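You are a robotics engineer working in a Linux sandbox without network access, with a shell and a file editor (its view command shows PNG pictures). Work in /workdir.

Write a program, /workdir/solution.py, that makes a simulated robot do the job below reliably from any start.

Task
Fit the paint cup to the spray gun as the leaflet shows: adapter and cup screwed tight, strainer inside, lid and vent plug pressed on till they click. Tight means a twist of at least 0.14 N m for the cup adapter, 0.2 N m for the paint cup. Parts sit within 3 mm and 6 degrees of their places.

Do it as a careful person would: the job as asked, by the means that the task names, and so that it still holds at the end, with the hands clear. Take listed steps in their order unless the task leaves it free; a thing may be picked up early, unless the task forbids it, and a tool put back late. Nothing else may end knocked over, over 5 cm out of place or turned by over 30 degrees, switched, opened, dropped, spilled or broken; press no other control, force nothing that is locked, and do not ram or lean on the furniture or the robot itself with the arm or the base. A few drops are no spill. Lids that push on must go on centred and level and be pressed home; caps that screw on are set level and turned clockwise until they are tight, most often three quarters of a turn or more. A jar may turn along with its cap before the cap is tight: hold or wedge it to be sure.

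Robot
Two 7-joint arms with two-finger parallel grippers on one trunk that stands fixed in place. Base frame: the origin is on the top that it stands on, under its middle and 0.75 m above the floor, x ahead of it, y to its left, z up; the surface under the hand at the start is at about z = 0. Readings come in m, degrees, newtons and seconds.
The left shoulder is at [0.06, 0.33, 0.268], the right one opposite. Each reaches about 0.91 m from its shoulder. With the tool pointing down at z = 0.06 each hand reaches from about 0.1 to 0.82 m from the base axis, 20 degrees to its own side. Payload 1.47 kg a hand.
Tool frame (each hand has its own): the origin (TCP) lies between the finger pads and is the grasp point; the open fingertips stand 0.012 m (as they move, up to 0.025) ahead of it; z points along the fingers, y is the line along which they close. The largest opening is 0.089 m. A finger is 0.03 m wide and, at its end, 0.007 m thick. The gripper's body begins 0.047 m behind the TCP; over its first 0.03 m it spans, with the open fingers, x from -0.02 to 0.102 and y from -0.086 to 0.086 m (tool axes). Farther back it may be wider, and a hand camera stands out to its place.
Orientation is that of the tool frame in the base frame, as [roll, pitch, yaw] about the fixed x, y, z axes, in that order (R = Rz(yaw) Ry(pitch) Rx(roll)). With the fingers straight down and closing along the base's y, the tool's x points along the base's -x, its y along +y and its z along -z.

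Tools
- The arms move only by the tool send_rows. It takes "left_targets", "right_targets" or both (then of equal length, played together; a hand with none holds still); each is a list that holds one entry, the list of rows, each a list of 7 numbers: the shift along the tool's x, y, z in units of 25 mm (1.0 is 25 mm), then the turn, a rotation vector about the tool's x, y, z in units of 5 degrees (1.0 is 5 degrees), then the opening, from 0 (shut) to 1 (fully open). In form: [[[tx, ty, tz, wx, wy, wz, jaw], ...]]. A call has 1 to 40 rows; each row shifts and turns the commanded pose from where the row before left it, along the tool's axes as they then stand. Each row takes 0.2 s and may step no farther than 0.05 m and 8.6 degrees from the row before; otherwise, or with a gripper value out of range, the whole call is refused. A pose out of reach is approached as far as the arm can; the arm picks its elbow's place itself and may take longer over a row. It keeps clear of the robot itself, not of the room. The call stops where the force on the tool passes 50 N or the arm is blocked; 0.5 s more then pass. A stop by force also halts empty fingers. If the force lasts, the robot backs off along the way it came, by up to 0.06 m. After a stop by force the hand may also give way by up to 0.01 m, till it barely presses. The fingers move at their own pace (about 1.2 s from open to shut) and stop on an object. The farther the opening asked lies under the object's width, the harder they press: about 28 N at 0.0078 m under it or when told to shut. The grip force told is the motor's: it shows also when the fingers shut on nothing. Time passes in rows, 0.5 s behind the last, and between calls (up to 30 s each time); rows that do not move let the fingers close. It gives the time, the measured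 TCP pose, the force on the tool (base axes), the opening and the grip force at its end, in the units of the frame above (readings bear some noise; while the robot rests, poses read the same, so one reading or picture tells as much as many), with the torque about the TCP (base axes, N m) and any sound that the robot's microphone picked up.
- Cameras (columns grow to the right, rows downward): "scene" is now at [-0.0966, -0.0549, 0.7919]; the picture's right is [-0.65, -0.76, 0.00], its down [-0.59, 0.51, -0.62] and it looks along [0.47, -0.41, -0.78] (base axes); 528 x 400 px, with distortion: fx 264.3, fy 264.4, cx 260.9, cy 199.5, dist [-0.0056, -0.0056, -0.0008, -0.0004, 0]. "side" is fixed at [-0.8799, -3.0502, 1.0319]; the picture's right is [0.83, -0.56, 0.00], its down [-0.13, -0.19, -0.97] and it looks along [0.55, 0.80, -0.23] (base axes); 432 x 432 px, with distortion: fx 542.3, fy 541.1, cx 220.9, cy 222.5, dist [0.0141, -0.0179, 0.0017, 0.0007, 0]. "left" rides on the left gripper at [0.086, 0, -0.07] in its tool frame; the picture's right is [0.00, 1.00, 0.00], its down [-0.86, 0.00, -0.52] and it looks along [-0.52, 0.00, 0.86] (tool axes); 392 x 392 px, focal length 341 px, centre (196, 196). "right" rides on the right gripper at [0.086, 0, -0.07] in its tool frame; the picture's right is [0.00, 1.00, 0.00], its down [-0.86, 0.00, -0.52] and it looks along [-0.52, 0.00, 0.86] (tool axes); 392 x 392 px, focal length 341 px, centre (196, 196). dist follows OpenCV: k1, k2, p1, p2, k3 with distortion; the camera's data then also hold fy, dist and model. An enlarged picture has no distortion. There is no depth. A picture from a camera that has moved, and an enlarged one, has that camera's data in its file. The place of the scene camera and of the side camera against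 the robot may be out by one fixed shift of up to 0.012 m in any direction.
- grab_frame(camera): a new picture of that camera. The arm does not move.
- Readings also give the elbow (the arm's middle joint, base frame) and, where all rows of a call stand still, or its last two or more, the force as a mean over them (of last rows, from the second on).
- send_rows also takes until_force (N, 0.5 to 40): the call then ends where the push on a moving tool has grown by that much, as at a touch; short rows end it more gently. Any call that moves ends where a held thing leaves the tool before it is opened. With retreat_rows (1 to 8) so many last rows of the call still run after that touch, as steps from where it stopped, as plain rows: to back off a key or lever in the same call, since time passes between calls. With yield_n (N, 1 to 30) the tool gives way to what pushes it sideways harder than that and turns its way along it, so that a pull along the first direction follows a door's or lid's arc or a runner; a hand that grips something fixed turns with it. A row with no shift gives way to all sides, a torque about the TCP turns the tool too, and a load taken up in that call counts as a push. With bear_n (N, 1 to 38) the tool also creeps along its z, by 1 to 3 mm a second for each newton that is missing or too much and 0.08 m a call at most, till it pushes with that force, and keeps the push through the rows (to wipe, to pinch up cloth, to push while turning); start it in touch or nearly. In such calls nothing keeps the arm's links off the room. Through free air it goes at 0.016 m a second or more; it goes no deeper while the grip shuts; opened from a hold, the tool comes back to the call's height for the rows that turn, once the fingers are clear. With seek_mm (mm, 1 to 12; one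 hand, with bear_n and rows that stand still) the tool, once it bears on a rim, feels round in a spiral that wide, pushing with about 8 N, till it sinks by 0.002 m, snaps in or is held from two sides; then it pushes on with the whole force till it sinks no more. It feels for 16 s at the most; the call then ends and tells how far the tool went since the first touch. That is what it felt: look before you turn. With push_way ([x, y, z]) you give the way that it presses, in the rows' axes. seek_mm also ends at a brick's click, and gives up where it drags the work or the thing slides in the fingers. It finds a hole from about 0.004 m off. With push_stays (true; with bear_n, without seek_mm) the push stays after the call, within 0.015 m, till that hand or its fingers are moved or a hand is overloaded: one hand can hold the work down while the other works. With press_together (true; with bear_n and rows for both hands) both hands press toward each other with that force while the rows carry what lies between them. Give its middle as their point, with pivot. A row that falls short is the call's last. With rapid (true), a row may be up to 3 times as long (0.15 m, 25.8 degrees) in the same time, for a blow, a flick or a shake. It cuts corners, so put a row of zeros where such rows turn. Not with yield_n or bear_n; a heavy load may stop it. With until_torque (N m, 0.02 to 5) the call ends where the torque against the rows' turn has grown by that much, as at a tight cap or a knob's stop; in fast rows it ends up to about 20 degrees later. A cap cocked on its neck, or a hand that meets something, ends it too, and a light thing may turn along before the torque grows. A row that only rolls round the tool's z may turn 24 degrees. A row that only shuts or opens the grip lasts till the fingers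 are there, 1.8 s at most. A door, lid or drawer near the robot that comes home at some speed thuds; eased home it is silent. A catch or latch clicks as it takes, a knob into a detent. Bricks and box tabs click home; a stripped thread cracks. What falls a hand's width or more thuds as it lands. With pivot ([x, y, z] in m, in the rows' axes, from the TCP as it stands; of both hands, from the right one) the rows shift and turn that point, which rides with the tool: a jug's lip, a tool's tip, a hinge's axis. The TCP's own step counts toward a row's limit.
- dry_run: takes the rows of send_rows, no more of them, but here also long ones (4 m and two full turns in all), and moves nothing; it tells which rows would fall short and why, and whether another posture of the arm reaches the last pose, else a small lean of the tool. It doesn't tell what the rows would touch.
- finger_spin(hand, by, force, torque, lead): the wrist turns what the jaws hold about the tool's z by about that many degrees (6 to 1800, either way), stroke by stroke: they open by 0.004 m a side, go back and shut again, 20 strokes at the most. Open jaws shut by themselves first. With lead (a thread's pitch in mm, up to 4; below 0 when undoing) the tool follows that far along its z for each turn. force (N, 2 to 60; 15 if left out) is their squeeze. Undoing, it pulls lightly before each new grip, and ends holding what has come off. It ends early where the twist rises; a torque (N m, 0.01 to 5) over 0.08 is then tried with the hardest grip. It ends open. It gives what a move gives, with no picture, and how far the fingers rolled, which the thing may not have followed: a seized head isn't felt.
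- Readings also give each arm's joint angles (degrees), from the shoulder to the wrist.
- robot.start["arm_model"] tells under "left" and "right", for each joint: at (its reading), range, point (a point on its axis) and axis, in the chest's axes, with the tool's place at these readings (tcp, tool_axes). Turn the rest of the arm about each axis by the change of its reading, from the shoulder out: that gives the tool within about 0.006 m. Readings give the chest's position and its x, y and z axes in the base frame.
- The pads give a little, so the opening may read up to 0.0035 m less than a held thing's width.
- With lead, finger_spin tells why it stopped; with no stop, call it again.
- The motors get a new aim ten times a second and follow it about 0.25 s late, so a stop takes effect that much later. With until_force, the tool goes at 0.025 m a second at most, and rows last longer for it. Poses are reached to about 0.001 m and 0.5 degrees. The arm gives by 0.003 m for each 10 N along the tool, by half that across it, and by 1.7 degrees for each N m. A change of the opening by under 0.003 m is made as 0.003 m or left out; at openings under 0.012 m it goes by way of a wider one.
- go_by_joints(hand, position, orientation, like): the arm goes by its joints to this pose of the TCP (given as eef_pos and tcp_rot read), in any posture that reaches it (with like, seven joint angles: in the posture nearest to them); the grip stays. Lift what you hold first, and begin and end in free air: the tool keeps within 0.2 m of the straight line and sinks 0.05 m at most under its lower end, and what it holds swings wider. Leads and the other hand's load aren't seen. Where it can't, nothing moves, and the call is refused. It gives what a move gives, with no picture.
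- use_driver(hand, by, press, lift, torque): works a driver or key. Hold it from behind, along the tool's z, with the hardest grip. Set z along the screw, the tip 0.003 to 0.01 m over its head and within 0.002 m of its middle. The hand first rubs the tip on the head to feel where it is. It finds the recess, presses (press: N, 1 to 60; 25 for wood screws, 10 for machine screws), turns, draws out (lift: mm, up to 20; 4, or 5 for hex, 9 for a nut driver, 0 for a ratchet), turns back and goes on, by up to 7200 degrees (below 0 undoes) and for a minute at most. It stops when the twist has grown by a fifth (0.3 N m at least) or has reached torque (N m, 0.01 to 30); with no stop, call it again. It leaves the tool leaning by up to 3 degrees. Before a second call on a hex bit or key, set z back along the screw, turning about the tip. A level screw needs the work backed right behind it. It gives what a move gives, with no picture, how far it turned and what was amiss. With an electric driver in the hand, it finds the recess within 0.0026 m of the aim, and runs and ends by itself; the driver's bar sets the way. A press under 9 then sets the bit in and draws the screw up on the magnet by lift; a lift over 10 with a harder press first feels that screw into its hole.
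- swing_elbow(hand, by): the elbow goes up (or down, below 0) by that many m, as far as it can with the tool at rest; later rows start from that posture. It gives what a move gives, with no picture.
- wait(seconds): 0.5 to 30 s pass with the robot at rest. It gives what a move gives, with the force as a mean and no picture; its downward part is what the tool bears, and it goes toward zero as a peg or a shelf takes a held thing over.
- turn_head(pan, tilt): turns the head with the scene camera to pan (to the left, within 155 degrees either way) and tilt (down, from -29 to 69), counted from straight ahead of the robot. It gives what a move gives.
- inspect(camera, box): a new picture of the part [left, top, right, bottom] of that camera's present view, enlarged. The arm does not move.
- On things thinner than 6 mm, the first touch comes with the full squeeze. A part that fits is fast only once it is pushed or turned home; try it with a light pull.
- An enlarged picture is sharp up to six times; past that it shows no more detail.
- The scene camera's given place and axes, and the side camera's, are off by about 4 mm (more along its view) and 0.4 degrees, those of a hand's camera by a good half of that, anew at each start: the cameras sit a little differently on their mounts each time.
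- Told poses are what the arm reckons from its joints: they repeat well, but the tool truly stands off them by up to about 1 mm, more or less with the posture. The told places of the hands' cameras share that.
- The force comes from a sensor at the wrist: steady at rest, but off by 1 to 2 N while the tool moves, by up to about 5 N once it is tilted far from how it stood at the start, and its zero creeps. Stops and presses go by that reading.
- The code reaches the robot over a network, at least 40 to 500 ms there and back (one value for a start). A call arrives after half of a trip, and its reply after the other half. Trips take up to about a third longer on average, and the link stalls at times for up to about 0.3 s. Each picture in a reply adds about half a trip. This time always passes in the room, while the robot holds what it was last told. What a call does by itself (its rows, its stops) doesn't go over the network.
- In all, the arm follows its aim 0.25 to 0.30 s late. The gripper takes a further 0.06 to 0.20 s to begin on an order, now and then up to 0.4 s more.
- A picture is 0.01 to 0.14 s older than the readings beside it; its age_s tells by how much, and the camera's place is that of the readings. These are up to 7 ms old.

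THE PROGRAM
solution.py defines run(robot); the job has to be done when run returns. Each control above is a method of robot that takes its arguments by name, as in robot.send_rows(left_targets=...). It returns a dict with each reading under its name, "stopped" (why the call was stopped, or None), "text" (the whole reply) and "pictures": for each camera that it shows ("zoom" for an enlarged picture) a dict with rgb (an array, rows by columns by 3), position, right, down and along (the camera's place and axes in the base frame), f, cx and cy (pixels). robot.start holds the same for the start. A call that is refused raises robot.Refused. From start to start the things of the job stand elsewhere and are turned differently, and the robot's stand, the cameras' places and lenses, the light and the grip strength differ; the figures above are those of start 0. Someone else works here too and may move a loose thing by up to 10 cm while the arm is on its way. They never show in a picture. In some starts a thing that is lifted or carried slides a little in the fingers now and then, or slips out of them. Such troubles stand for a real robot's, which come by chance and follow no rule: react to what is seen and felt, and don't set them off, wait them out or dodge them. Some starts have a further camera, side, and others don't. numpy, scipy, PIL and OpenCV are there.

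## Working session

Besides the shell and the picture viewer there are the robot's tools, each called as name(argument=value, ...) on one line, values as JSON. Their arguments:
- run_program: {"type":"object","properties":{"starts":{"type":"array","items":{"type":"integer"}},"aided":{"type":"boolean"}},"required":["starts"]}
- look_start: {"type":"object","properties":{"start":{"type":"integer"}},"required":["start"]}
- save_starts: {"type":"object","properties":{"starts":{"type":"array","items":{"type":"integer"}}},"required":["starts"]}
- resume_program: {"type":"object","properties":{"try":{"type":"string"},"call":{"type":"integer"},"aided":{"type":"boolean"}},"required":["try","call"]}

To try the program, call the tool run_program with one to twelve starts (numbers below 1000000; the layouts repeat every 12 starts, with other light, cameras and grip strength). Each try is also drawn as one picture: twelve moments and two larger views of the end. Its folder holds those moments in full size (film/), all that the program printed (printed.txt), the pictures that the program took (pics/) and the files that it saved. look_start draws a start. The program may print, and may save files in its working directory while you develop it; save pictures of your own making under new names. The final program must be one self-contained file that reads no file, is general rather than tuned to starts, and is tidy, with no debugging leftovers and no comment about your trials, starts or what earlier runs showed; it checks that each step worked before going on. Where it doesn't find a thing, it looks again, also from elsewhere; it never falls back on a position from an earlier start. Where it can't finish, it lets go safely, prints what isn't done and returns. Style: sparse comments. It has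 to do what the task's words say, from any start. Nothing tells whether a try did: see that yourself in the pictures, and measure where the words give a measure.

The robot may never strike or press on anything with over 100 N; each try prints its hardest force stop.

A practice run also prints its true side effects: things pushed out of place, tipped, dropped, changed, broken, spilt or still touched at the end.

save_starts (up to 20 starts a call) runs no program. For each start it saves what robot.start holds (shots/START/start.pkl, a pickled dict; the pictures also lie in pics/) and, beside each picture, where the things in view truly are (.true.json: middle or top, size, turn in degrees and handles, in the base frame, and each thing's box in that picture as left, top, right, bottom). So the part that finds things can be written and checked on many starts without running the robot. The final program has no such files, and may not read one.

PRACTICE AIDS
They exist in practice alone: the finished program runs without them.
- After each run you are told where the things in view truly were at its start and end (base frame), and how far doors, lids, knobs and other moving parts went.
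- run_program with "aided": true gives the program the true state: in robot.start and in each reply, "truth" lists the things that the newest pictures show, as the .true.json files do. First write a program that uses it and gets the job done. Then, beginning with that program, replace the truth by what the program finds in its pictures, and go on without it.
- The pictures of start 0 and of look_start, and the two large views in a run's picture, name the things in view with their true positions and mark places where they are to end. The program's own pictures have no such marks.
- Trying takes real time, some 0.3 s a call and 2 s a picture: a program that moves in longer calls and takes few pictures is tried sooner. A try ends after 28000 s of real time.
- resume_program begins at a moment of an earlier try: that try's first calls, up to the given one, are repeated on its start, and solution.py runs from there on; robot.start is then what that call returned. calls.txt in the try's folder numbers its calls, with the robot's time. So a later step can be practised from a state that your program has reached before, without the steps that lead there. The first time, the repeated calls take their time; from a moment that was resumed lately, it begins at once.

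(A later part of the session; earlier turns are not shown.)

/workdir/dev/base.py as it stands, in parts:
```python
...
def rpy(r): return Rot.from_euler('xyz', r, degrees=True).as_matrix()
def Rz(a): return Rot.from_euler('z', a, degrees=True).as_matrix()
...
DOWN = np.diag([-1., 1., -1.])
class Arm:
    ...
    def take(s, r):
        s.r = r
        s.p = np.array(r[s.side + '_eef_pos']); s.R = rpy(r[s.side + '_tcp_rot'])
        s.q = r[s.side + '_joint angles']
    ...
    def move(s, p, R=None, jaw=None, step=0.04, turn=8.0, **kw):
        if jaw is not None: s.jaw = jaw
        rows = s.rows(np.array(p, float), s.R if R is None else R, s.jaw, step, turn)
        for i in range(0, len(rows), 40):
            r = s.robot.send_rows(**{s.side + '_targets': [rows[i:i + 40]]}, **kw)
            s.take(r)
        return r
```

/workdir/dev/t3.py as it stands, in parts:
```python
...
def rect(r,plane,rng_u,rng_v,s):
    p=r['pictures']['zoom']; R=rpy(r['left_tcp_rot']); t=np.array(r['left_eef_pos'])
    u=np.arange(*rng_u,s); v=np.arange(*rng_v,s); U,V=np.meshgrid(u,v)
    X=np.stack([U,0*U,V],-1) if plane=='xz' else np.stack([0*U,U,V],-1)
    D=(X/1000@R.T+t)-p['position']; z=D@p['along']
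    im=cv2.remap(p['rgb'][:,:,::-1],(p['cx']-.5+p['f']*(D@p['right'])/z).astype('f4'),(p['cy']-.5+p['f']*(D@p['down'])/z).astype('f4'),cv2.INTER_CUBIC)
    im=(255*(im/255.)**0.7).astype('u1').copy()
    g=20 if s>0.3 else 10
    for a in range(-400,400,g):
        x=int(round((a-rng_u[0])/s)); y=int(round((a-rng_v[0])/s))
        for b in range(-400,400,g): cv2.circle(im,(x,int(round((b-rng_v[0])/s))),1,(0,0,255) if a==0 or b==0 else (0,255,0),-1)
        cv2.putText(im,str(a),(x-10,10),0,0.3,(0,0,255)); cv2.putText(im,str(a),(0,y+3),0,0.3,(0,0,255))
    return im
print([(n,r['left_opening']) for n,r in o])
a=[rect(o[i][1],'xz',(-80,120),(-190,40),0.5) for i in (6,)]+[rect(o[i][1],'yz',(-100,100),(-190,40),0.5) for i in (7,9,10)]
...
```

View /workdir/dev/a.png

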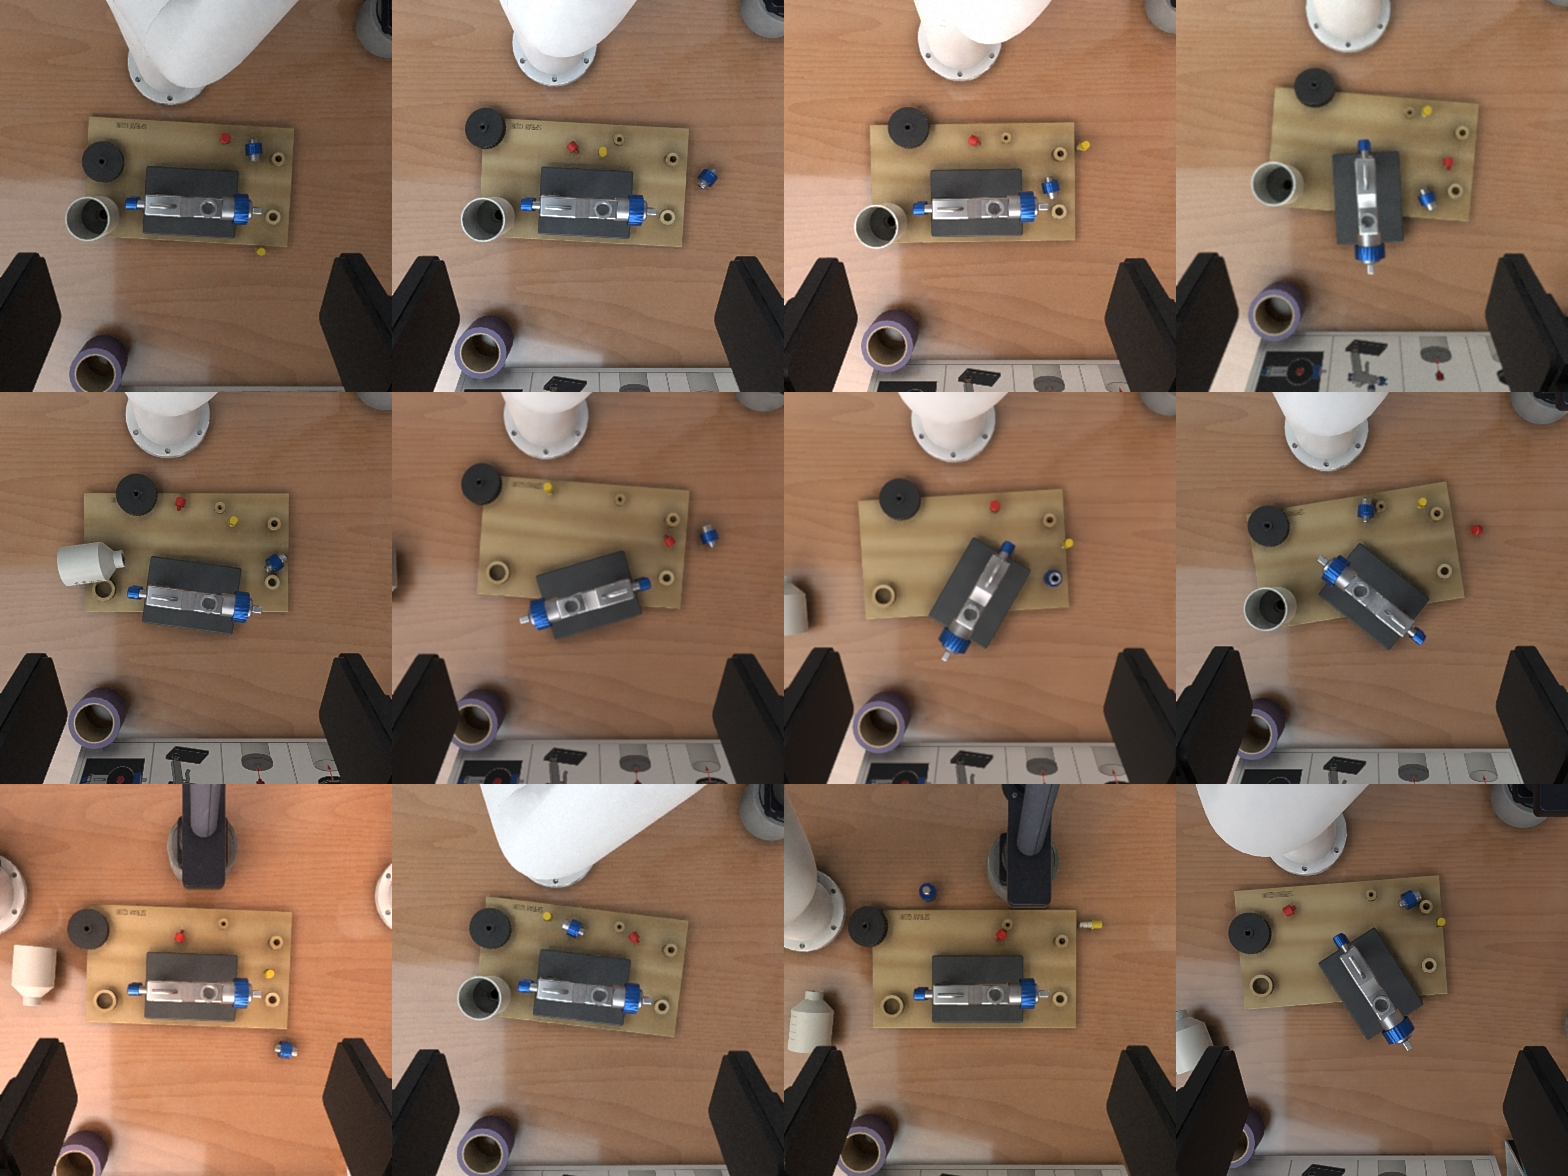

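```bash
cd /workdir; python3 - <<'E'
s=open('dev/t3.py').read()
s=s.replace("R=rpy(r['left_tcp_rot']); t=np.array(r['left_eef_pos'])","R=Rz(0 if plane=='xz' else -90)@DOWN; t=np.array([0.3499,0.0995,0.3997])").replace("print([(n,r['left_opening']) for n,r in o])","print([n for n,r in o])")
open('dev/t3.py','w').write(s)
E
python3 dev/t3.py
```

```text
[(0, 1), (0, 1), (0, 0.65), (0, 0.28), (0, 0.0), (0, 0.0), (0, 'all'), (90, 1), (90, 0.65), (90, 0.28), (90, 0.0), (90, 'all')]
```

View /workdir/dev/a.png

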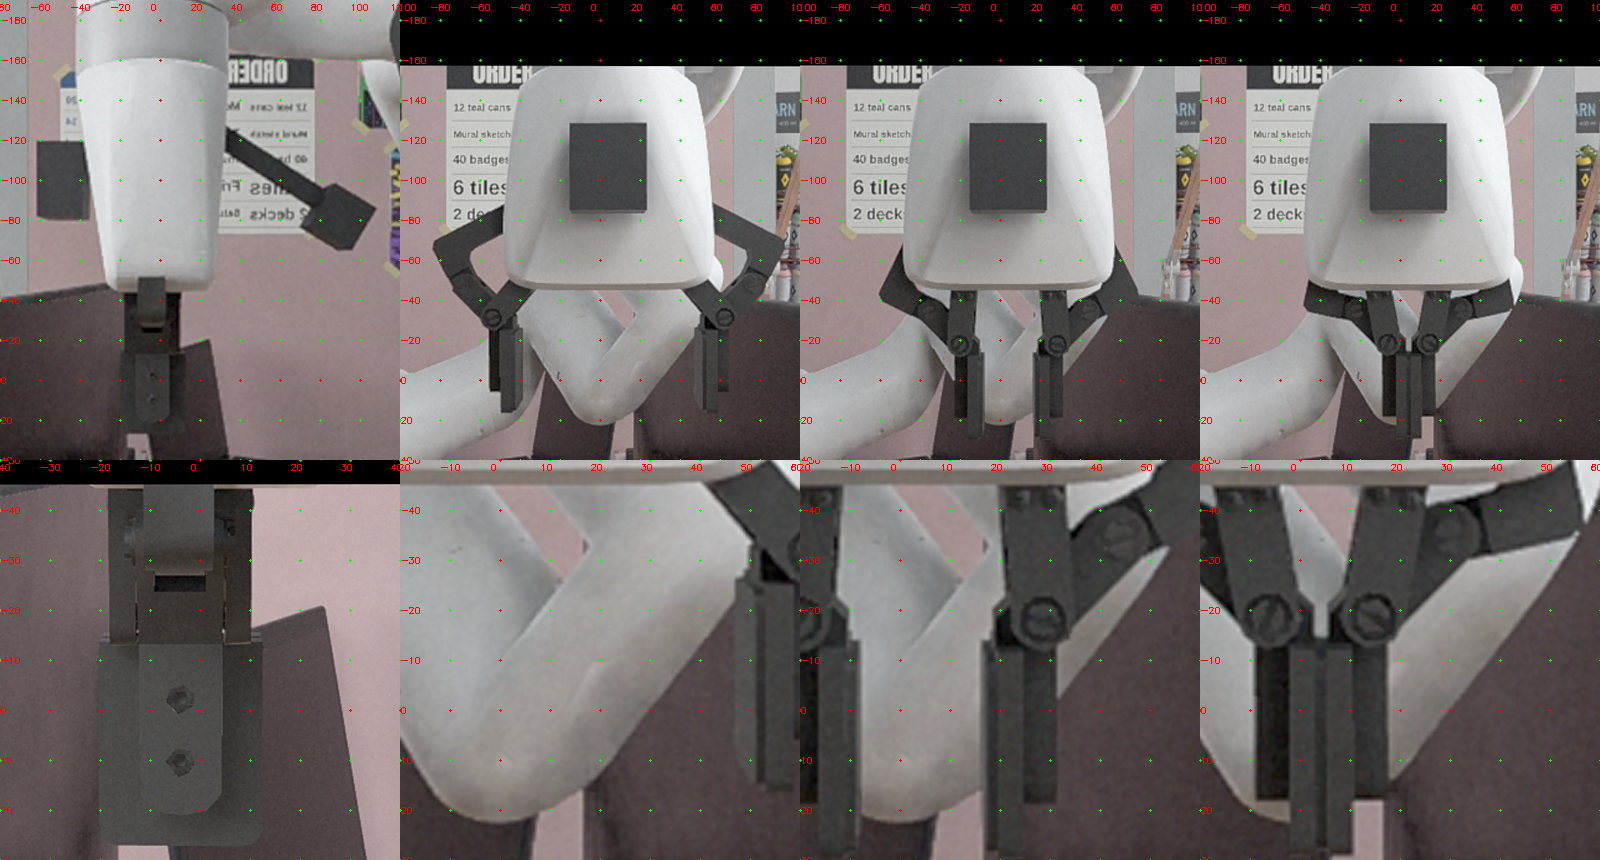

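```bash
cd /workdir
cat > solution.py <<'E'
exec(open('/workdir/dev/base.py').read()); exec(open('/workdir/dev/kin.py').read())
np.set_printoptions(precision=2,suppress=True,linewidth=160)
def run(robot):
    log=open('log.txt','w')
    A = Arm(robot, 'right'); L = Arm(robot, 'left')
    out=[]
    for jaw in (1,0.6,0.25):
        r=robot.send_rows(left_targets=[[[0,0,0,0,0,0,jaw]]*4],right_targets=[[[0,0,0,0,0,0,jaw]]*4])
        for side in ('left','right'):
            for b in ([[0,200,192,392],[200,200,392,392]] if jaw==1 else [[70,140,322,392]] if jaw==0.6 else [[108,216,284,392]]):
                p=robot.inspect(camera=side,box=b)['pictures']['zoom']
                out.append((side,jaw,{k:v for k,v in r.items() if k.startswith(side)},p))
    pickle.dump(out,open('out.pkl','wb'))
    A.take(r); A.jaw=0.25
    t=A.p+[0.0,0.03,0.06]
    for i in range(3):
        r=A.move(t,DOWN); print('move',1000*(A.p-t),r['right_tcp_rot'],file=log)
        r=robot.wait(seconds=1); A.take(r); print('wait',1000*(A.p-t),r['right_tcp_rot'],file=log)
    for i in range(3):
        r=robot.send_rows(right_targets=[[[0,0,0,0,0,0,0.25]]*2]); A.take(r); print('zero',1000*(A.p-t),r['right_tcp_rot'],file=log)
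    for i in range(4):
        r=robot.send_rows(right_targets=[[[0.01,0,0,0,0,0,0.25]]*1]); A.take(r); print('.25mm',1000*(A.p-t),r['right_tcp_rot'],file=log)
E
```

```text
(no output)
```

run_program(starts=[0,4,6,9,17,23])

```text
start 0: the program ran to its end; ended at 24 s after 24 calls; force stops 0; side effects: none; picture: runs/006_start0/film.png
truly, at the start (base frame, m): spray gun middle [0.27, -0.294, 0.098], turned -93.0 degrees; paint strainer middle [0.34, -0.196, 0.017], turned -16.0 degrees; cup adapter middle [0.192, -0.206, 0.021], turned 1.0 degrees; paint cup middle [0.289, -0.428, 0.05], turned -93.0 degrees; cup lid middle [0.211, -0.429, 0.016], turned 168.0 degrees; vent plug middle [0.176, -0.248, 0.02], turned -93.0 degrees; purple tape roll middle [0.511, -0.432, 0.023], turned 90.0 degrees; desk calendar middle [0.565, 0.095, 0.064], turned 94.0 degrees; webcam middle [0.351, 0.108, 0.044], turned 90.0 degrees; spray gun board middle [0.239, -0.302, 0.015], turned -93.0 degrees; spray gun leaflet middle [0.648, -0.25, 0.133], turned -90.0 degrees; computer monitor power button middle [0.491, 0.303, 0.084], slid to -0.0 (shut 0.0, open 0.004); computer mouse middle [0.465, 0.27, 0.019], turned 170.0 degrees
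truly, at the end (base frame, m): spray gun middle [0.27, -0.294, 0.098], turned -93.0 degrees; paint strainer middle [0.34, -0.196, 0.017], turned -16.0 degrees; cup adapter middle [0.192, -0.206, 0.021], turned 1.0 degrees; paint cup middle [0.289, -0.428, 0.05], turned -93.0 degrees; cup lid middle [0.211, -0.429, 0.016], turned 168.0 degrees; vent plug middle [0.176, -0.248, 0.02], turned -93.0 degrees; desk calendar middle [0.565, 0.095, 0.064], turned 94.0 degrees; webcam middle [0.351, 0.108, 0.044], turned 90.0 degrees; purple tape roll middle [0.511, -0.432, 0.023], turned 90.0 degrees; spray gun leaflet middle [0.648, -0.25, 0.133], turned -90.0 degrees; computer monitor power button middle [0.491, 0.303, 0.084], slid to -0.0 (shut 0.0, open 0.004); spray gun board middle [0.239, -0.302, 0.015], turned -93.0 degrees; computer mouse middle [0.465, 0.27, 0.019], turned 170.0 degrees
truly, parts that move: computer monitor power button slides from 0 (shut) to 4 (open) mm: -0 at the start, -0 to -0 on the way, -0 at the end

start 4: the program ran to its end; ended at 24 s after 24 calls; force stops 0; side effects: none; picture: runs/006_start4/film.png
truly, at the start (base frame, m): spray gun middle [0.332, -0.289, 0.098], turned -98.0 degrees; paint strainer middle [0.224, -0.234, 0.025], turned 41.0 degrees; cup adapter middle [0.283, -0.171, 0.021], turned 147.0 degrees; paint cup middle [0.284, -0.433, 0.036], turned -92.0 degrees; cup lid middle [0.181, -0.376, 0.016], turned -34.0 degrees; vent plug middle [0.196, -0.312, 0.016], turned -48.0 degrees; webcam middle [0.351, 0.108, 0.044], turned 90.0 degrees; desk calendar middle [0.565, 0.095, 0.064], turned 94.0 degrees; spray gun leaflet middle [0.648, -0.25, 0.133], turned -90.0 degrees; spray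 gun board middle [0.267, -0.302, 0.015], turned -90.0 degrees
truly, at the end (base frame, m): spray gun middle [0.332, -0.289, 0.098], turned -98.0 degrees; paint strainer middle [0.224, -0.234, 0.025], turned 41.0 degrees; cup adapter middle [0.283, -0.171, 0.021], turned 147.0 degrees; paint cup middle [0.284, -0.433, 0.036], turned -92.0 degrees; cup lid middle [0.181, -0.376, 0.016], turned -34.0 degrees; vent plug middle [0.196, -0.312, 0.016], turned -48.0 degrees; webcam middle [0.351, 0.108, 0.044], turned 90.0 degrees; desk calendar middle [0.565, 0.095, 0.064], turned 94.0 degrees; spray gun leaflet middle [0.648, -0.25, 0.133], turned -90.0 degrees; spray gun board middle [0.267, -0.302, 0.015], turned -90.0 degrees

start 6: the program ran to its end; ended at 22 s after 24 calls; force stops 0; side effects: none; picture: runs/006_start6/film.png
truly, at the start (base frame, m): spray gun middle [0.326, -0.292, 0.098], turned 150.0 degrees; paint strainer middle [0.249, -0.163, 0.025], turned -134.0 degrees; cup adapter middle [0.3, -0.183, 0.027], turned -86.0 degrees; paint cup middle [0.34, -0.574, 0.028], turned 95.0 degrees; cup lid middle [0.183, -0.409, 0.016], turned -149.0 degrees; vent plug middle [0.194, -0.268, 0.02], turned -86.0 degrees; webcam middle [0.351, 0.108, 0.044], turned 90.0 degrees; desk calendar middle [0.565, 0.095, 0.064], turned 94.0 degrees
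truly, at the end (base frame, m): spray gun middle [0.326, -0.292, 0.098], turned 150.0 degrees; paint strainer middle [0.249, -0.163, 0.025], turned -134.0 degrees; cup adapter middle [0.3, -0.183, 0.027], turned -86.0 degrees; paint cup middle [0.34, -0.574, 0.028], turned 95.0 degrees; cup lid middle [0.183, -0.409, 0.016], turned -149.0 degrees; vent plug middle [0.194, -0.268, 0.02], turned -86.0 degrees; webcam middle [0.351, 0.108, 0.044], turned 90.0 degrees; desk calendar middle [0.565, 0.095, 0.064], turned 94.0 degrees

start 9: the program ran to its end; ended at 22 s after 24 calls; force stops 0; side effects: none; picture: runs/006_start9/film.png
truly, at the start (base frame, m): spray gun middle [0.275, -0.286, 0.098], turned -97.0 degrees; cup adapter middle [0.188, -0.302, 0.021], turned -103.0 degrees; paint cup middle [0.285, -0.421, 0.05], turned -97.0 degrees; cup lid middle [0.187, -0.427, 0.016], turned -110.0 degrees; webcam middle [0.351, 0.108, 0.044], turned 90.0 degrees; desk calendar middle [0.565, 0.095, 0.064], turned 94.0 degrees; spray gun board middle [0.244, -0.292, 0.015], turned -97.0 degrees
truly, at the end (base frame, m): spray gun middle [0.275, -0.286, 0.098], turned -97.0 degrees; cup adapter middle [0.188, -0.302, 0.021], turned -103.0 degrees; paint cup middle [0.285, -0.421, 0.05], turned -97.0 degrees; cup lid middle [0.187, -0.427, 0.016], turned -110.0 degrees; webcam middle [0.351, 0.108, 0.044], turned 90.0 degrees; desk calendar middle [0.565, 0.095, 0.064], turned 94.0 degrees; spray gun board middle [0.244, -0.292, 0.015], turned -97.0 degrees

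start 17: the program ran to its end; ended at 22 s after 24 calls; force stops 0; side effects: none; picture: runs/006_start17/film.png
truly, at the start (base frame, m): spray gun middle [0.331, -0.27, 0.098], turned 106.0 degrees; cup adapter middle [0.242, -0.086, 0.012], turned 109.0 degrees; paint cup middle [0.303, -0.577, 0.028], turned 92.0 degrees; cup lid middle [0.163, -0.426, 0.013], turned 19.0 degrees; vent plug middle [0.247, -0.148, 0.015], turned 128.0 degrees; webcam middle [0.351, 0.108, 0.044], turned 90.0 degrees; desk calendar middle [0.565, 0.095, 0.064], turned 94.0 degrees; spray gun leaflet middle [0.648, -0.25, 0.133], turned -90.0 degrees; computer monitor power button middle [0.491, 0.303, 0.084], slid to -0.0 (shut 0.0, open 0.004)
truly, at the end (base frame, m): spray gun middle [0.331, -0.27, 0.098], turned 106.0 degrees; cup adapter middle [0.242, -0.086, 0.012], turned 109.0 degrees; paint cup middle [0.303, -0.577, 0.028], turned 92.0 degrees; cup lid middle [0.163, -0.426, 0.013], turned 19.0 degrees; vent plug middle [0.247, -0.148, 0.015], turned 128.0 degrees; webcam middle [0.351, 0.108, 0.044], turned 90.0 degrees; desk calendar middle [0.565, 0.095, 0.064], turned 94.0 degrees; spray gun leaflet middle [0.648, -0.25, 0.133], turned -90.0 degrees; computer monitor power button middle [0.491, 0.303, 0.084], slid to -0.0 (shut 0.0, open 0.004)
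truly, parts that move: computer monitor power button slides from 0 (shut) to 4 (open) mm: -0 at the start, -0 to -0 on the way, -0 at the end

start 23: the program ran to its end; ended at 28 s after 24 calls; force stops 0; side effects: none; picture: runs/006_start23/film.png
truly, at the start (base frame, m): spray gun middle [0.291, -0.228, 0.098], turned -147.0 degrees; paint strainer middle [0.198, -0.131, 0.025], turned -47.0 degrees; cup adapter middle [0.163, -0.175, 0.021], turned 113.0 degrees; paint cup middle [0.367, -0.497, 0.028], turned -69.0 degrees; cup lid middle [0.212, -0.411, 0.016], turned -96.0 degrees; vent plug middle [0.177, -0.351, 0.016], turned -164.0 degrees; webcam middle [0.351, 0.108, 0.044], turned 90.0 degrees; desk calendar middle [0.565, 0.095, 0.064], turned 94.0 degrees; spray gun leaflet middle [0.648, -0.25, 0.133], turned -90.0 degrees; spray gun board middle [0.225, -0.275, 0.015], turned -85.0 degrees; portable hard drive middle [0.29, 0.24, 0.011], turned 98.0 degrees; computer monitor power button middle [0.491, 0.303, 0.084], slid to -0.0 (shut 0.0, open 0.004)
truly, at the end (base frame, m): spray gun middle [0.291, -0.228, 0.098], turned -147.0 degrees; paint strainer middle [0.198, -0.131, 0.025], turned -47.0 degrees; cup adapter middle [0.163, -0.175, 0.021], turned 113.0 degrees; paint cup middle [0.367, -0.497, 0.028], turned -69.0 degrees; cup lid middle [0.212, -0.411, 0.016], turned -96.0 degrees; vent plug middle [0.177, -0.351, 0.016], turned -164.0 degrees; webcam middle [0.351, 0.108, 0.044], turned 90.0 degrees; desk calendar middle [0.565, 0.095, 0.064], turned 94.0 degrees; spray gun leaflet middle [0.648, -0.25, 0.133], turned -90.0 degrees; spray gun board middle [0.225, -0.275, 0.015], turned -85.0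 degrees; portable hard drive middle [0.29, 0.24, 0.011], turned 98.0 degrees; computer monitor power button middle [0.491, 0.303, 0.084], slid to -0.0 (shut 0.0, open 0.004)
truly, parts that move: computer monitor power button slides from 0 (shut) to 4 (open) mm: -0 at the start, -0 to -0 on the way, -0 at the end
```

```bash
cd /workdir; cat runs/006_start4/log.txt; cat > dev/t4.py <<'E'
exec(open('/workdir/dev/base.py').read())
o=pickle.load(open('runs/006_start4/out.pkl','rb'))
print([(s,j,r[s+'_opening']) for s,j,r,p in o])
g=lambda p:(255*(p['rgb'][:,:,::-1]/255.)**0.55).astype('u1')
cv2.imwrite('dev/a.png',np.hstack([g(o[i][3]) for i in (2,3,5,7)]))
E
python3 dev/t4.py
```

```text
move [-0.1  0.3  0.4] [-179.8, 0.0, -180.0]
wait [0.  0.1 0.1] [180.0, 0.0, -180.0]
move [0.  0.1 0.1] [180.0, 0.0, -180.0]
wait [0.  0.1 0.1] [180.0, 0.0, -180.0]
move [0.  0.1 0.1] [180.0, 0.0, -180.0]
wait [0.  0.1 0.1] [180.0, 0.0, -180.0]
zero [0.  0.1 0.1] [180.0, 0.0, -180.0]
zero [0.  0.1 0.1] [180.0, 0.0, -180.0]
zero [0.  0.1 0.1] [180.0, 0.0, -180.0]
.25mm [0.  0.1 0.1] [180.0, 0.0, -180.0]
.25mm [0.  0.1 0.1] [180.0, 0.0, -180.0]
.25mm [-0.8 -0.6  0. ] [180.0, 0.0, -180.0]
.25mm [-1.4 -0.3  0. ] [180.0, 0.0, -180.0]
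[('left', 1, 0.0887), ('left', 1, 0.0887), ('right', 1, 0.0887), ('right', 1, 0.0887), ('left', 0.6, 0.0528), ('right', 0.6, 0.0528), ('left', 0.25, 0.022), ('right', 0.25, 0.022)]
```

View /workdir/dev/a.png

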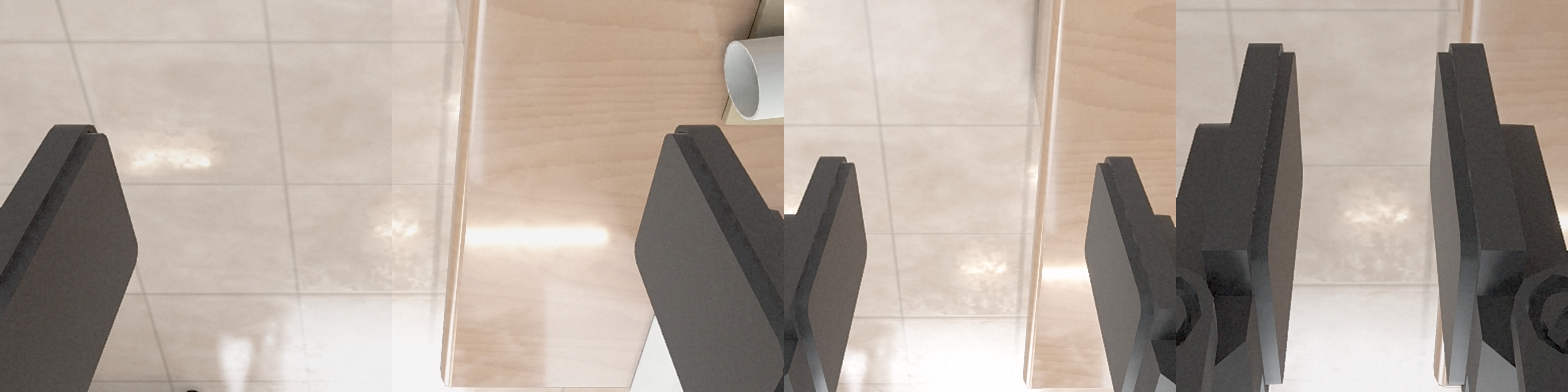

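```bash
cd /workdir
cat > dev/t5.py <<'E'
exec(open('/workdir/dev/base.py').read())
import matplotlib; matplotlib.use('Agg'); import matplotlib.pyplot as plt
E
python3 dev/t5.py 2>&1 | tail -1
cat > dev/t5.py <<'E'
exec(open('/workdir/dev/base.py').read())
np.set_printoptions(precision=2,suppress=True,linewidth=200)
def proj(p,X):
    d=np.array(X)-p['position']; z=d@p['along']
    return p['cx']+p['f']*(d@p['right'])/z, p['cy']+p['f']*(d@p['down'])/z
def f(c): 
    l=np.log(np.array(c,float)+6); return np.array([l.mean(),l[0]-l[1],l[1]-l[2]])
for i in range(12):
    o=pickle.load(open(f'runs/004_start{i}/out.pkl','rb')); th={}
    for r in o:
        for t in r['truth']: th[t['name']]=t
    p=o[1]['pictures']['right']; s=''
    def col(X,p=p,h=1):
        u,v=proj(p,X); u=int(u);v=int(v)
        return f(np.median(p['rgb'][v-h:v+h+1,u-h:u+h+1].reshape(-1,3),0)) if h<u<391-h and h<v<391-h else np.full(3,np.nan)
    b=th['spray gun board']; Rb=Rz(b['yaw']); bc=np.array(b['centre'])
    B=np.nanmedian([col(bc+Rb@[x,y,-0.007]) for x in np.arange(-.14,.15,.02) for y in np.arange(-.08,.09,.02)],0)
    T=np.nanmedian([col(bc+Rb@[x,y,-0.015]) for x in np.arange(-.2,.2,.02) for y in (0.13,0.16)],0)
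    print(i,'B',B,'T',T-B,'lid',col(np.array(th['cup lid']['centre'])+[0.015,0,0.005])-B,'cup',col(np.array(th['paint cup']['centre'])+[0,0,0.02],o[0]['pictures']['right'])-B,'plug',col(th['vent plug']['centre'])-B,'str',col(np.array(th['paint strainer']['centre'])+[0,0,0.012*(th['paint strainer']['tilt']<9)])-B,'ad',col(th['cup adapter']['centre'])-B)
E
python3 dev/t5.py
```

```text
ModuleNotFoundError: No module named 'matplotlib'
0 B [4.36 0.12 0.25] T [ 0.23  0.15 -0.02] lid [-0.49 -0.14 -0.28] cup [-1.3  -0.07 -0.11] plug [-0.27  1.04 -0.23] str [0.21 0.03 0.88] ad [-0.39 -0.98 -0.89]
1 B [4.68 0.1  0.23] T [ 0.14  0.14 -0.03] lid [-0.66 -0.17 -0.29] cup [-1.33 -0.03 -0.13] plug [-0.39  0.94 -0.21] str [0.   0.04 0.85] ad [-0.61 -0.9  -0.86]
2 B [4.79 0.17 0.29] T [ 0.12  0.14 -0.02] lid [-0.58 -0.14 -0.27] cup [-2.39  0.14  0.03] plug [-0.37  1.03 -0.21] str [0.09 0.03 0.81] ad [-0.27 -0.89 -0.9 ]
3 B [4.75 0.13 0.3 ] T [ 0.04  0.12 -0.05] lid [-0.72 -0.17 -0.3 ] cup [-0.94 -0.15 -0.19] plug [-0.43  0.75 -0.1 ] str [0.05 0.02 0.73] ad [-0.62 -0.87 -0.9 ]
4 B [4.57 0.13 0.28] T [ 0.09  0.13 -0.05] lid [-0.73 -0.16 -0.28] cup [ 0.65 -0.15 -0.26] plug [-0.41  1.01 -0.21] str [0.14 0.02 0.6 ] ad [-0.69 -0.83 -0.89]
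5 B [4.68 0.17 0.3 ] T [-0.04  0.12 -0.06] lid [-0.76 -0.17 -0.32] cup [ 0.55 -0.16 -0.26] plug [-0.46  0.92 -0.19] str [ 0.13 -0.    0.74] ad [-0.46 -0.93 -0.89]
6 B [4.77 0.17 0.3 ] T [ 0.02  0.13 -0.04] lid [-0.76 -0.17 -0.3 ] cup [ 0.47 -0.14 -0.26] plug [-0.4   0.99 -0.23] str [0.1  0.02 0.67] ad [-1.96 -0.51 -1.13]
7 B [4.57 0.12 0.27] T [ 0.1   0.13 -0.04] lid [-0.59 -0.16 -0.31] cup [-0.94 -0.1  -0.16] plug [-0.29  0.98 -0.21] str [0.14 0.03 0.88] ad [-0.38 -0.89 -0.9 ]
8 B [4.92 0.26 0.34] T [ 0.1   0.13 -0.01] lid [-0.61 -0.16 -0.26] cup [ 0.56 -0.19 -0.24] plug [-0.32  0.82 -0.15] str [0.07 0.01 0.84] ad [-0.53 -0.81 -0.87]
9 B [4.6  0.13 0.26] T [ 0.19  0.14 -0.02] lid [-0.51 -0.14 -0.31] cup [-2.41  0.06  0.25] plug [-0.39  0.99 -0.17] str [0.29 0.01 0.73] ad [-0.29 -0.87 -0.86]
10 B [4.61 0.17 0.33] T [ 0.12  0.13 -0.04] lid [-0.76 -0.17 -0.27] cup [ 0.69 -0.14 -0.26] plug [-0.47  1.   -0.21] str [ 0.24 -0.11 -0.21] ad [ 0.08 -0.14 -0.28]
11 B [4.54 0.14 0.28] T [ 0.07  0.12 -0.05] lid [-0.6  -0.18 -0.34] cup [ 0.77 -0.15 -0.26] plug [-0.28  0.92 -0.22] str [-0.01  0.01  0.88] ad [-0.58 -0.89 -0.88]
```

```bash
cd /workdir; mkdir -p src
cat > src/a_geometry.py <<'E'
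"""Fits the cup adapter, strainer, paint cup, lid and vent plug to the spray gun."""
import itertools

import cv2
import numpy as np
from scipy.spatial.transform import Rotation

MM = 0.001
X, Y, Z = np.eye(3)
DOWN = np.diag([-1.0, 1.0, -1.0])


class Trouble(Exception):
    """A step did not work out as planned."""


# ---------------------------------------------------------------- geometry

def unit(v):
    v = np.asarray(v, float)
    return v / (np.linalg.norm(v, axis=-1, keepdims=True) + 1e-12)


def turn(axis, degrees):
    return Rotation.from_rotvec(np.radians(degrees) * unit(axis)).as_matrix()


def pose(position=(0, 0, 0), axes=np.eye(3)):
    T = np.eye(4)
    T[:3, :3], T[:3, 3] = axes, position
    return T


def apply(T, points):
    return np.asarray(points) @ T[:3, :3].T + T[:3, 3]


def inverse(T):
    return pose(-T[:3, :3].T @ T[:3, 3], T[:3, :3].T)


def shifted(T, by):
    return pose(T[:3, 3] + by, T[:3, :3])


def angle(a, b):
    return np.degrees(np.arccos(np.clip(unit(a) @ unit(b), -1, 1)))


def swing(a, b):
    """The least turn that takes direction a to direction b."""
    axis = np.cross(a, b)
    if np.linalg.norm(axis) < 1e-8:
        axis = np.cross(a, [0.6, 0.8, 0.01])
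    return turn(axis, angle(a, b))


def apart(A, B):
    spin = Rotation.from_matrix(A[:3, :3].T @ B[:3, :3]).magnitude()
    return np.linalg.norm(A[:3, 3] - B[:3, 3]), np.degrees(spin)


def between(A, B, share):
    spin = Rotation.from_matrix(A[:3, :3].T @ B[:3, :3]).as_rotvec()
    return pose(A[:3, 3] + share * (B[:3, 3] - A[:3, 3]),
                A[:3, :3] @ Rotation.from_rotvec(share * spin).as_matrix())


def heading(degrees):
    return turn(Z, degrees) @ X


def ramp(value, low, high):
    return np.clip((value - low) / (high - low), 0, 1)


E
cat > src/c_vision.py <<'E'
# ---------------------------------------------------------------- pictures

class View:
    """A picture with its camera, as log brightness and colour maps."""

    def __init__(self, picture, mount=np.eye(4), white=(0, 0)):
        axes = np.array([picture["right"], picture["down"], picture["along"]]).T
        self.T = pose(picture["position"], Rotation.from_matrix(axes).as_matrix()) @ mount
        self.eye = self.T[:3, 3]
        self.f = picture["f"]
        self.centre = np.array([picture["cx"], picture["cy"]]) - 0.5
        self.rgb = picture["rgb"]
        self.size = np.array(self.rgb.shape[1::-1])
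        self.open = np.ones(self.rgb.shape[:2], np.float32)
        self.balance(white)

    def balance(self, white):
        log = np.log(cv2.GaussianBlur(self.rgb.astype(np.float32), (0, 0), 0.8) + 6)
        self.light = log.mean(2)
        self.a = a = log[..., 0] - log[..., 1] - np.float32(white[0])
        self.b = b = log[..., 1] - log[..., 2] - np.float32(white[1])
        grey = 1 - ramp(a + b, 0.1, 0.4)
        yellow = ramp(b - a, 0.22, 0.75)
        self.maps = {
            RED: ramp(a - b, 0.2, 0.9), YELLOW: yellow, BLUE: ramp(-a - b, 0.15, 1.0),
            GREY: grey, DARK: -0.8 * self.light, BOARD: ramp(b - a, -0.02, 0.1) * (1 - grey) * (1 - yellow),
            ANY: np.dstack([self.light, 1.3 * a, 1.3 * b])}

    def project(self, points):
        local = (np.asarray(points) - self.eye) @ self.T[:3, :3]
        depth = np.maximum(local[..., 2], 1e-3)
        return self.centre + self.f * local[..., :2] / depth[..., None], depth

    def ray(self, uv):
        return unit(self.T[:3, :3] @ np.append((uv - self.centre) / self.f, 1))

    def on_level(self, uv, z):
        ray = self.ray(uv)
        return self.eye + ray * (z - self.eye[2]) / min(ray[2], -1e-3)

    def sample(self, image, uv, border=cv2.BORDER_CONSTANT):
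        grid = np.float32(uv).reshape(-1, uv.shape[-2], 2)
        values = cv2.remap(np.float32(image), grid, None, cv2.INTER_LINEAR, borderMode=border)
        return values.reshape(uv.shape[:-1] + image.shape[2:])

    def edges(self, uv, normal, keys, reach):
        """Edge strength, 0 to 1, along each outward normal from -reach to reach pixels."""
        steps = np.arange(-reach - 1, reach + 2)
        side = normal[:, ::-1] * [1, -1]
        line = uv[:, None] + steps[:, None] * normal[:, None]
        strength = np.zeros((len(uv), 2 * reach + 1))
        for key in set(keys):
            rows = keys == key
            values = sum(self.sample(self.maps[key], line[rows] + k * side[rows, None], cv2.BORDER_REPLICATE)
                         for k in (-1.5, 0, 1.5)) / 3
            drop = values[:, :-2] - values[:, 2:]
            strength[rows] = np.linalg.norm(drop, axis=2) if key == ANY else np.maximum(drop, 0)
        return strength ** 2 / (strength ** 2 + 0.12 ** 2), strength


class Fit:
    """Pulls the outline of a model onto the edges of one or more views."""

    def __init__(self, model, views, T, spread, axes=np.eye(3), slack=0.7 * MM):
        self.model, self.views, self.T, self.axes = model, views, T, axes
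        self.moved = np.zeros(6 + 2 * len(views))
        loose = [slack * (len(views) > 1) + 1e-6] * (2 * len(views))
        self.prior = np.concatenate([spread[:3], np.radians(spread[3:]), loose]) ** -2.0

    def outline(self, index):
        view = self.views[index]
        points, normals, keys, lengths = self.model.outline(apply(inverse(self.T), view.eye))
        points, normals = apply(self.T, points), normals @ self.T[:3, :3].T
        uv, depth = view.project(points)
        scale = view.f / depth
        uv = uv + self.moved[6 + 2 * index:8 + 2 * index] * scale[:, None]
        seen = view.sample(view.open, uv) > 0.9 if len(uv) else np.zeros(0, bool)
        flat = normals @ view.T[:3, :2]
        stretch = scale / np.linalg.norm(flat, axis=1)
        return [v[seen] for v in (points, normals, keys, lengths, uv, unit(flat), scale, stretch)]

    def step(self, blur):
        middle = apply(self.T, self.model.middle)
        rows, offsets, weights, widths = [], [], [], []
        for index, view in enumerate(self.views):
            points, normals, keys, _, uv, flat, scale, stretch = self.outline(index)
            if len(points) < 5:
                continue
            width = max(blur * scale.mean(), 1.3)
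            reach = int(min(2.5 * width + 1, 60))
            strength, raw = view.edges(uv, flat, keys, reach)
            steps = np.arange(-reach, reach + 1)
            peak = (raw[:, 1:-1] >= raw[:, :-2]) & (raw[:, 1:-1] >= raw[:, 2:])
            liking = peak * (strength * np.exp(-0.5 * (steps / width) ** 2))[:, 1:-1]
            each, best = np.arange(len(uv)), liking.argmax(1) + 1
            left, top, right = (raw[each, best + k] for k in (-1, 0, 1))
            offsets.append(steps[best] + np.clip(0.5 * (right - left) / (2 * top - left - right + 1e-6), -1, 1))
            weights.append(strength[each, best] * peak[each, best - 1])
            widths.append(np.full(len(uv), max(0.4 * width, 0.6)))
            row = np.zeros((len(uv), len(self.moved)))
            row[:, :3] = normals @ self.axes * stretch[:, None]
            row[:, 3:6] = np.cross(points - middle, normals) @ self.axes * stretch[:, None]
            row[:, 6 + 2 * index:8 + 2 * index] = flat * scale[:, None]
            rows.append(row)
        if not rows:
            return
        J, offsets, weights, widths = (np.concatenate(v) for v in (rows, offsets, weights, widths))
        change = np.zeros(len(self.moved))
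        for _ in range(4):
            w = weights / (widths ** 2 + (offsets - J @ change) ** 2) / 8
            change = np.linalg.solve((J.T * w) @ J + np.diag(self.prior),
                                     (J.T * w) @ offsets - self.prior * self.moved)
        self.moved += change
        spin = Rotation.from_rotvec(self.axes @ change[3:6]).as_matrix()
        self.T = pose(middle + self.axes @ change[:3] + spin @ (self.T[:3, 3] - middle), spin @ self.T[:3, :3])

    def refine(self, start, end=0.2 * MM, steps=9):
        for blur in np.geomspace(start, end, steps):
            self.step(blur)
        return self

    def judge(self, blur=0.2 * MM):
        """Sets share, the part of the outline that lies on edges, and score, its length less the rest."""
        found = total = 0.0
        self.shares = []
        for index, view in enumerate(self.views):
            _, _, keys, lengths, uv, flat, scale, _ = self.outline(index)
            if len(uv) < 5:
                continue
            reach = int(max(blur * scale.mean(), 1))
            strength = view.edges(uv, flat, keys, reach)[0]
            strength = strength * np.exp(-0.5 * (np.arange(-reach, reach + 1) / (0.8 * reach + 0.5)) ** 2)
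            hit = strength.max(1) @ lengths
            self.shares.append(hit / lengths.sum())
            found, total = found + hit, total + lengths.sum()
        self.share, self.score = found / (total + 1e-9), found - 0.35 * total
        return self


E
cat > src/b_models.py <<'E'
# ---------------------------------------------------------------- shapes (mm)

ANY, RED, YELLOW, BLUE, GREY, DARK, BOARD = range(7)


class Lines:
    """Straight edges: (from, to, a direction away from the solid, colour)."""

    def __init__(self, lines, middle=(0, 0, 0), spacing=1.0):
        self.middle = np.array(middle) * MM
        rows = []
        for start, end, out, key in lines:
            start, end = np.array(start, float), np.array(end, float)
            count = max(2, int(np.linalg.norm(end - start) / spacing))
            rows += [(p * MM, (end - start) / count * MM, out, key) for p in np.linspace(start, end, count)]
        self.points, self.tangents, self.outs, self.keys = (np.array(v) for v in zip(*rows))

    def outline(self, eye):
        return facing(eye, self.points, self.tangents, self.outs, self.keys)


def facing(eye, points, tangents, outs, keys):
    """Outline points with normals square to the line of sight, and their lengths as seen."""
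    normals = np.cross(tangents, unit(points - eye))
    lengths = np.linalg.norm(normals, axis=1)
    normals = unit(normals) * np.where((normals * outs).sum(1) < 0, -1, 1)[:, None]
    return points, normals, keys, lengths


def tip_of(opening):
    """How far the fingertips stand ahead of the TCP."""
    return np.sqrt(0.055 ** 2 - (opening / 2 - 0.009) ** 2) - 0.030


E
cat > dev/lib.py <<'E'
import glob,pickle,sys,json,time
for _f in sorted(glob.glob('/workdir/src/[a-z]_*.py')): exec(compile(open(_f).read(),_f,'exec'))
np.set_printoptions(precision=2,suppress=True,linewidth=200)
def rpy(r): return Rotation.from_euler('xyz', r, degrees=True).as_matrix()
def draw(fit,i,gamma=0.75,scale=1):
    v=fit.views[i]; im=(255*(v.rgb[:,:,::-1]/255.)**gamma).astype('u1').copy()
    if scale!=1: im=cv2.resize(im,None,fx=scale,fy=scale,interpolation=cv2.INTER_CUBIC)
    o=fit.outline(i)
    for (u,w),k in zip(o[4],o[2]):
        cv2.circle(im,(int(round(((u+.5)*scale-.5)*16)),int(round(((w+.5)*scale-.5)*16))),10,(0,255,0) if k else (255,0,255),-1,cv2.LINE_AA,4)
    return im
def sheet(ims,cols,name='/workdir/dev/a.png',size=None):
    if size: ims=[cv2.resize(i,(size,size),interpolation=cv2.INTER_AREA) for i in ims]
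    ims=list(ims)+[np.zeros_like(ims[0])]*(-len(ims)%cols)
    cv2.imwrite(name,np.vstack([np.hstack(ims[i:i+cols]) for i in range(0,len(ims),cols)]))
E
cat > dev/fing.py <<'E'
exec(open('/workdir/dev/lib.py').read())
from scipy.optimize import least_squares
CAM=pose([0.086,0,-0.07],np.array([[0,1,0],[-0.8558,0,-0.5173],[-0.5173,0,0.8558]]).T)
CAM[:3,:3]=Rotation.from_matrix(CAM[:3,:3]).as_matrix()
def lines(w,m):
    hp,dp,hw,t,bz,bx,cz=m; h=w*500; tip=tip_of(w)*1000; L=[]
    for s in (-1,1):
        L+=[((-11,s*h,tip-dp),(11,s*h,tip-dp),(0,-s,0),DARK),
            ((-hp,s*h,tip-33),(-hp,s*h,tip-5),(0,-s,0),DARK),
            ((hw,s*(h+t),tip-(12 if w<0.04 else 14)),(hw,s*(h+t),tip-4),(0,s,0),DARK),
            ((hw-1,s*(h+2.6),tip-cz),(hw-1,s*(h+5.3),tip-cz),(0,0,1),DARK)]
    return L
data={}
for st in (0,4,6,9,17,23):
    for side,jaw,r,p in pickle.load(open(f'runs/006_start{st}/out.pkl','rb')):
        v=View(p); v.told=v.T.copy(); v.T=CAM.copy(); v.eye=CAM[:3,3]
        data.setdefault((st,side),[]).append((r[side+'_opening'],v))
m=np.array([15,1,16,6,0,0,0.8]); Ts={k:np.eye(4) for k in data}
class Multi:
    middle=np.zeros(3)
def measure(k,m,T,blur):
    out=[]
    for w,v in data[k]:
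        mod=Lines(lines(w,m),spacing=0.7); P,N,K,_=mod.outline(apply(inverse(T),v.eye))
        uv,d=v.project(apply(T,P)); fl=unit(N@T[:3,:3].T@v.T[:3,:2]); ok=((uv>4)&(uv<387)).all(1)
        reach=int(blur*v.f/0.11)+2; s,raw=v.edges(uv,fl,K,reach); st=np.arange(-reach,reach+1)
        b=np.clip((raw*np.exp(-.5*(st/reach*1.5)**2)).argmax(1),1,2*reach-1); e=np.arange(len(b))
        l,t,r=(raw[e,b+j] for j in (-1,0,1)); off=st[b]+np.clip(.5*(r-l)/(2*t-l-r+1e-6),-1,1)
        ok&=t>0.15
        out.append((ok,uv+fl*off[:,None],fl))
    return out
def tw(x): return pose(x[:3]*MM,Rotation.from_rotvec(np.radians(x[3:6])).as_matrix())
keys=list(data); x=np.concatenate([m,np.zeros(7*len(keys))])
def TT(c): return CAM@inverse(tw(c))@inverse(CAM)
def res(x,meas,detail=False):
    m=x[:7]; out=[]; pri=[(m-[15,1,16,6,0,0,.8])/2]
    mods={}
    for i,k in enumerate(keys):
        c=x[7+7*i:14+7*i]; T=TT(c)
        for (w,v),(ok,q,fl) in zip(data[k],meas[k]):
            if w not in mods: mods[w]=Lines(lines(w,m),spacing=0.7).points
            uv,_=v.project(apply(T,mods[w])); out.append((((q-uv)*fl).sum(1)-c[6])[ok]*0.5)
        pri.append(c/[1.5,1.5,1.5,.2,.2,.2,1])
    out=np.concatenate(out)
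    if detail: return out
    return np.concatenate([out/np.sqrt(np.sqrt(1+(out/sc)**2))]+pri)
for blur,sc in ((5*MM,3),(2*MM,1),(0.8*MM,.3),(0.5*MM,.2)):
    meas={k:measure(k,x[:7],TT(x[7+7*i:14+7*i]),blur) for i,k in enumerate(keys)}
    x=least_squares(res,x,args=(meas,),max_nfev=6).x
    print(x[:7],np.median(np.abs(res(x,meas,True)))*2)
for i,k in enumerate(keys):
    r=pickle.load(open(f'runs/006_start{k[0]}/out.pkl','rb')); r=[a for a in r if a[0]==k[1]][0][2]
    tool=pose(r[k[1]+'_eef_pos'],rpy(r[k[1]+'_tcp_rot']))
    print(k,x[7+7*i:14+7*i],'true cam in tool',((CAM@tw(x[7+7*i:14+7*i]))[:3,3]-CAM[:3,3])*1000,'told',((inverse(tool)@data[k][0][1].told)[:3,3]-CAM[:3,3])*1000)
E
time python3 dev/fing.py
```

```text
[14.49  0.76 16.46  7.07 -0.   -0.    0.87] 0.5789738897536589
[14.02  1.39 16.52  6.89  0.    0.    1.48] 0.19495148954904368
[13.98  1.39 16.53  6.87  0.    0.    1.47] 0.19784832341102582
[13.97  1.39 16.53  6.87  0.   -0.    1.46] 0.18910887951397676
(0, 'left') [ 0.84  2.09 -2.23 -0.06  0.05  0.11 -0.47] true cam in tool [-0.63  0.84 -2.99] told [ 0.8  -0.45 -0.2 ]
(0, 'right') [ 1.68  1.38  2.35 -0.02  0.11 -0.1  -0.38] true cam in tool [-2.4   1.68  1.3 ] told [-1.42  0.95 -0.15]
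(4, 'left') [-0.09 -1.86  0.94  0.07 -0.11 -0.09 -0.24] true cam in tool [ 1.1  -0.09  1.76] told [-1.   0.1 -0.5]
(4, 'right') [ 0.72 -1.57 -0.68  0.05  0.1  -0.02 -0.26] true cam in tool [1.7  0.72 0.23] told [ 0.4 -0.4 -0.2]
(6, 'left') [-1.   -0.43 -2.11  0.06  0.05  0.03 -0.08] true cam in tool [ 1.46 -1.   -1.59] told [-0.9  0.8 -0.3]
(6, 'right') [ 0.29 -0.07 -1.78  0.04  0.06 -0.08 -0.36] true cam in tool [ 0.98  0.29 -1.49] told [-0.4 -1.3 -0.3]
(9, 'left') [ 1.08  0.77  0.92 -0.04  0.2  -0.03 -0.43] true cam in tool [-1.13  1.08  0.39] told [-0.2 -1.  -0.1]
(9, 'right') [ 1.18 -3.35 -2.29  0.04  0.02 -0.24 -0.46] true cam in tool [ 4.05  1.18 -0.23] told [ 0.32  1.15 -0.25]
(17, 'left') [-0.1   0.34  3.74  0.04  0.02  0.04 -0.22] true cam in tool [-2.23 -0.1   3.03] told [ 0.3  -0.25 -0.4 ]
(17, 'right') [ 0.93  2.25  1.98 -0.05  0.04  0.04 -0.84] true cam in tool [-2.95  0.93  0.53] told [-0.9  0.9 -0.5]
(23, 'left') [-0.31  1.73  1.76 -0.07  0.01 -0.08 -0.17] true cam in tool [-2.39 -0.31  0.61] told [-1.2  0.7 -0.1]
(23, 'right') [-0.78 -0.83 -1.64 -0.03 -0.12  0.03 -0.33] true cam in tool [ 1.56 -0.78 -0.97] told [ 0.4  -1.15 -0.3 ]
real	0m19.258s
user	0m23.170s
sys	0m0.441s
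```

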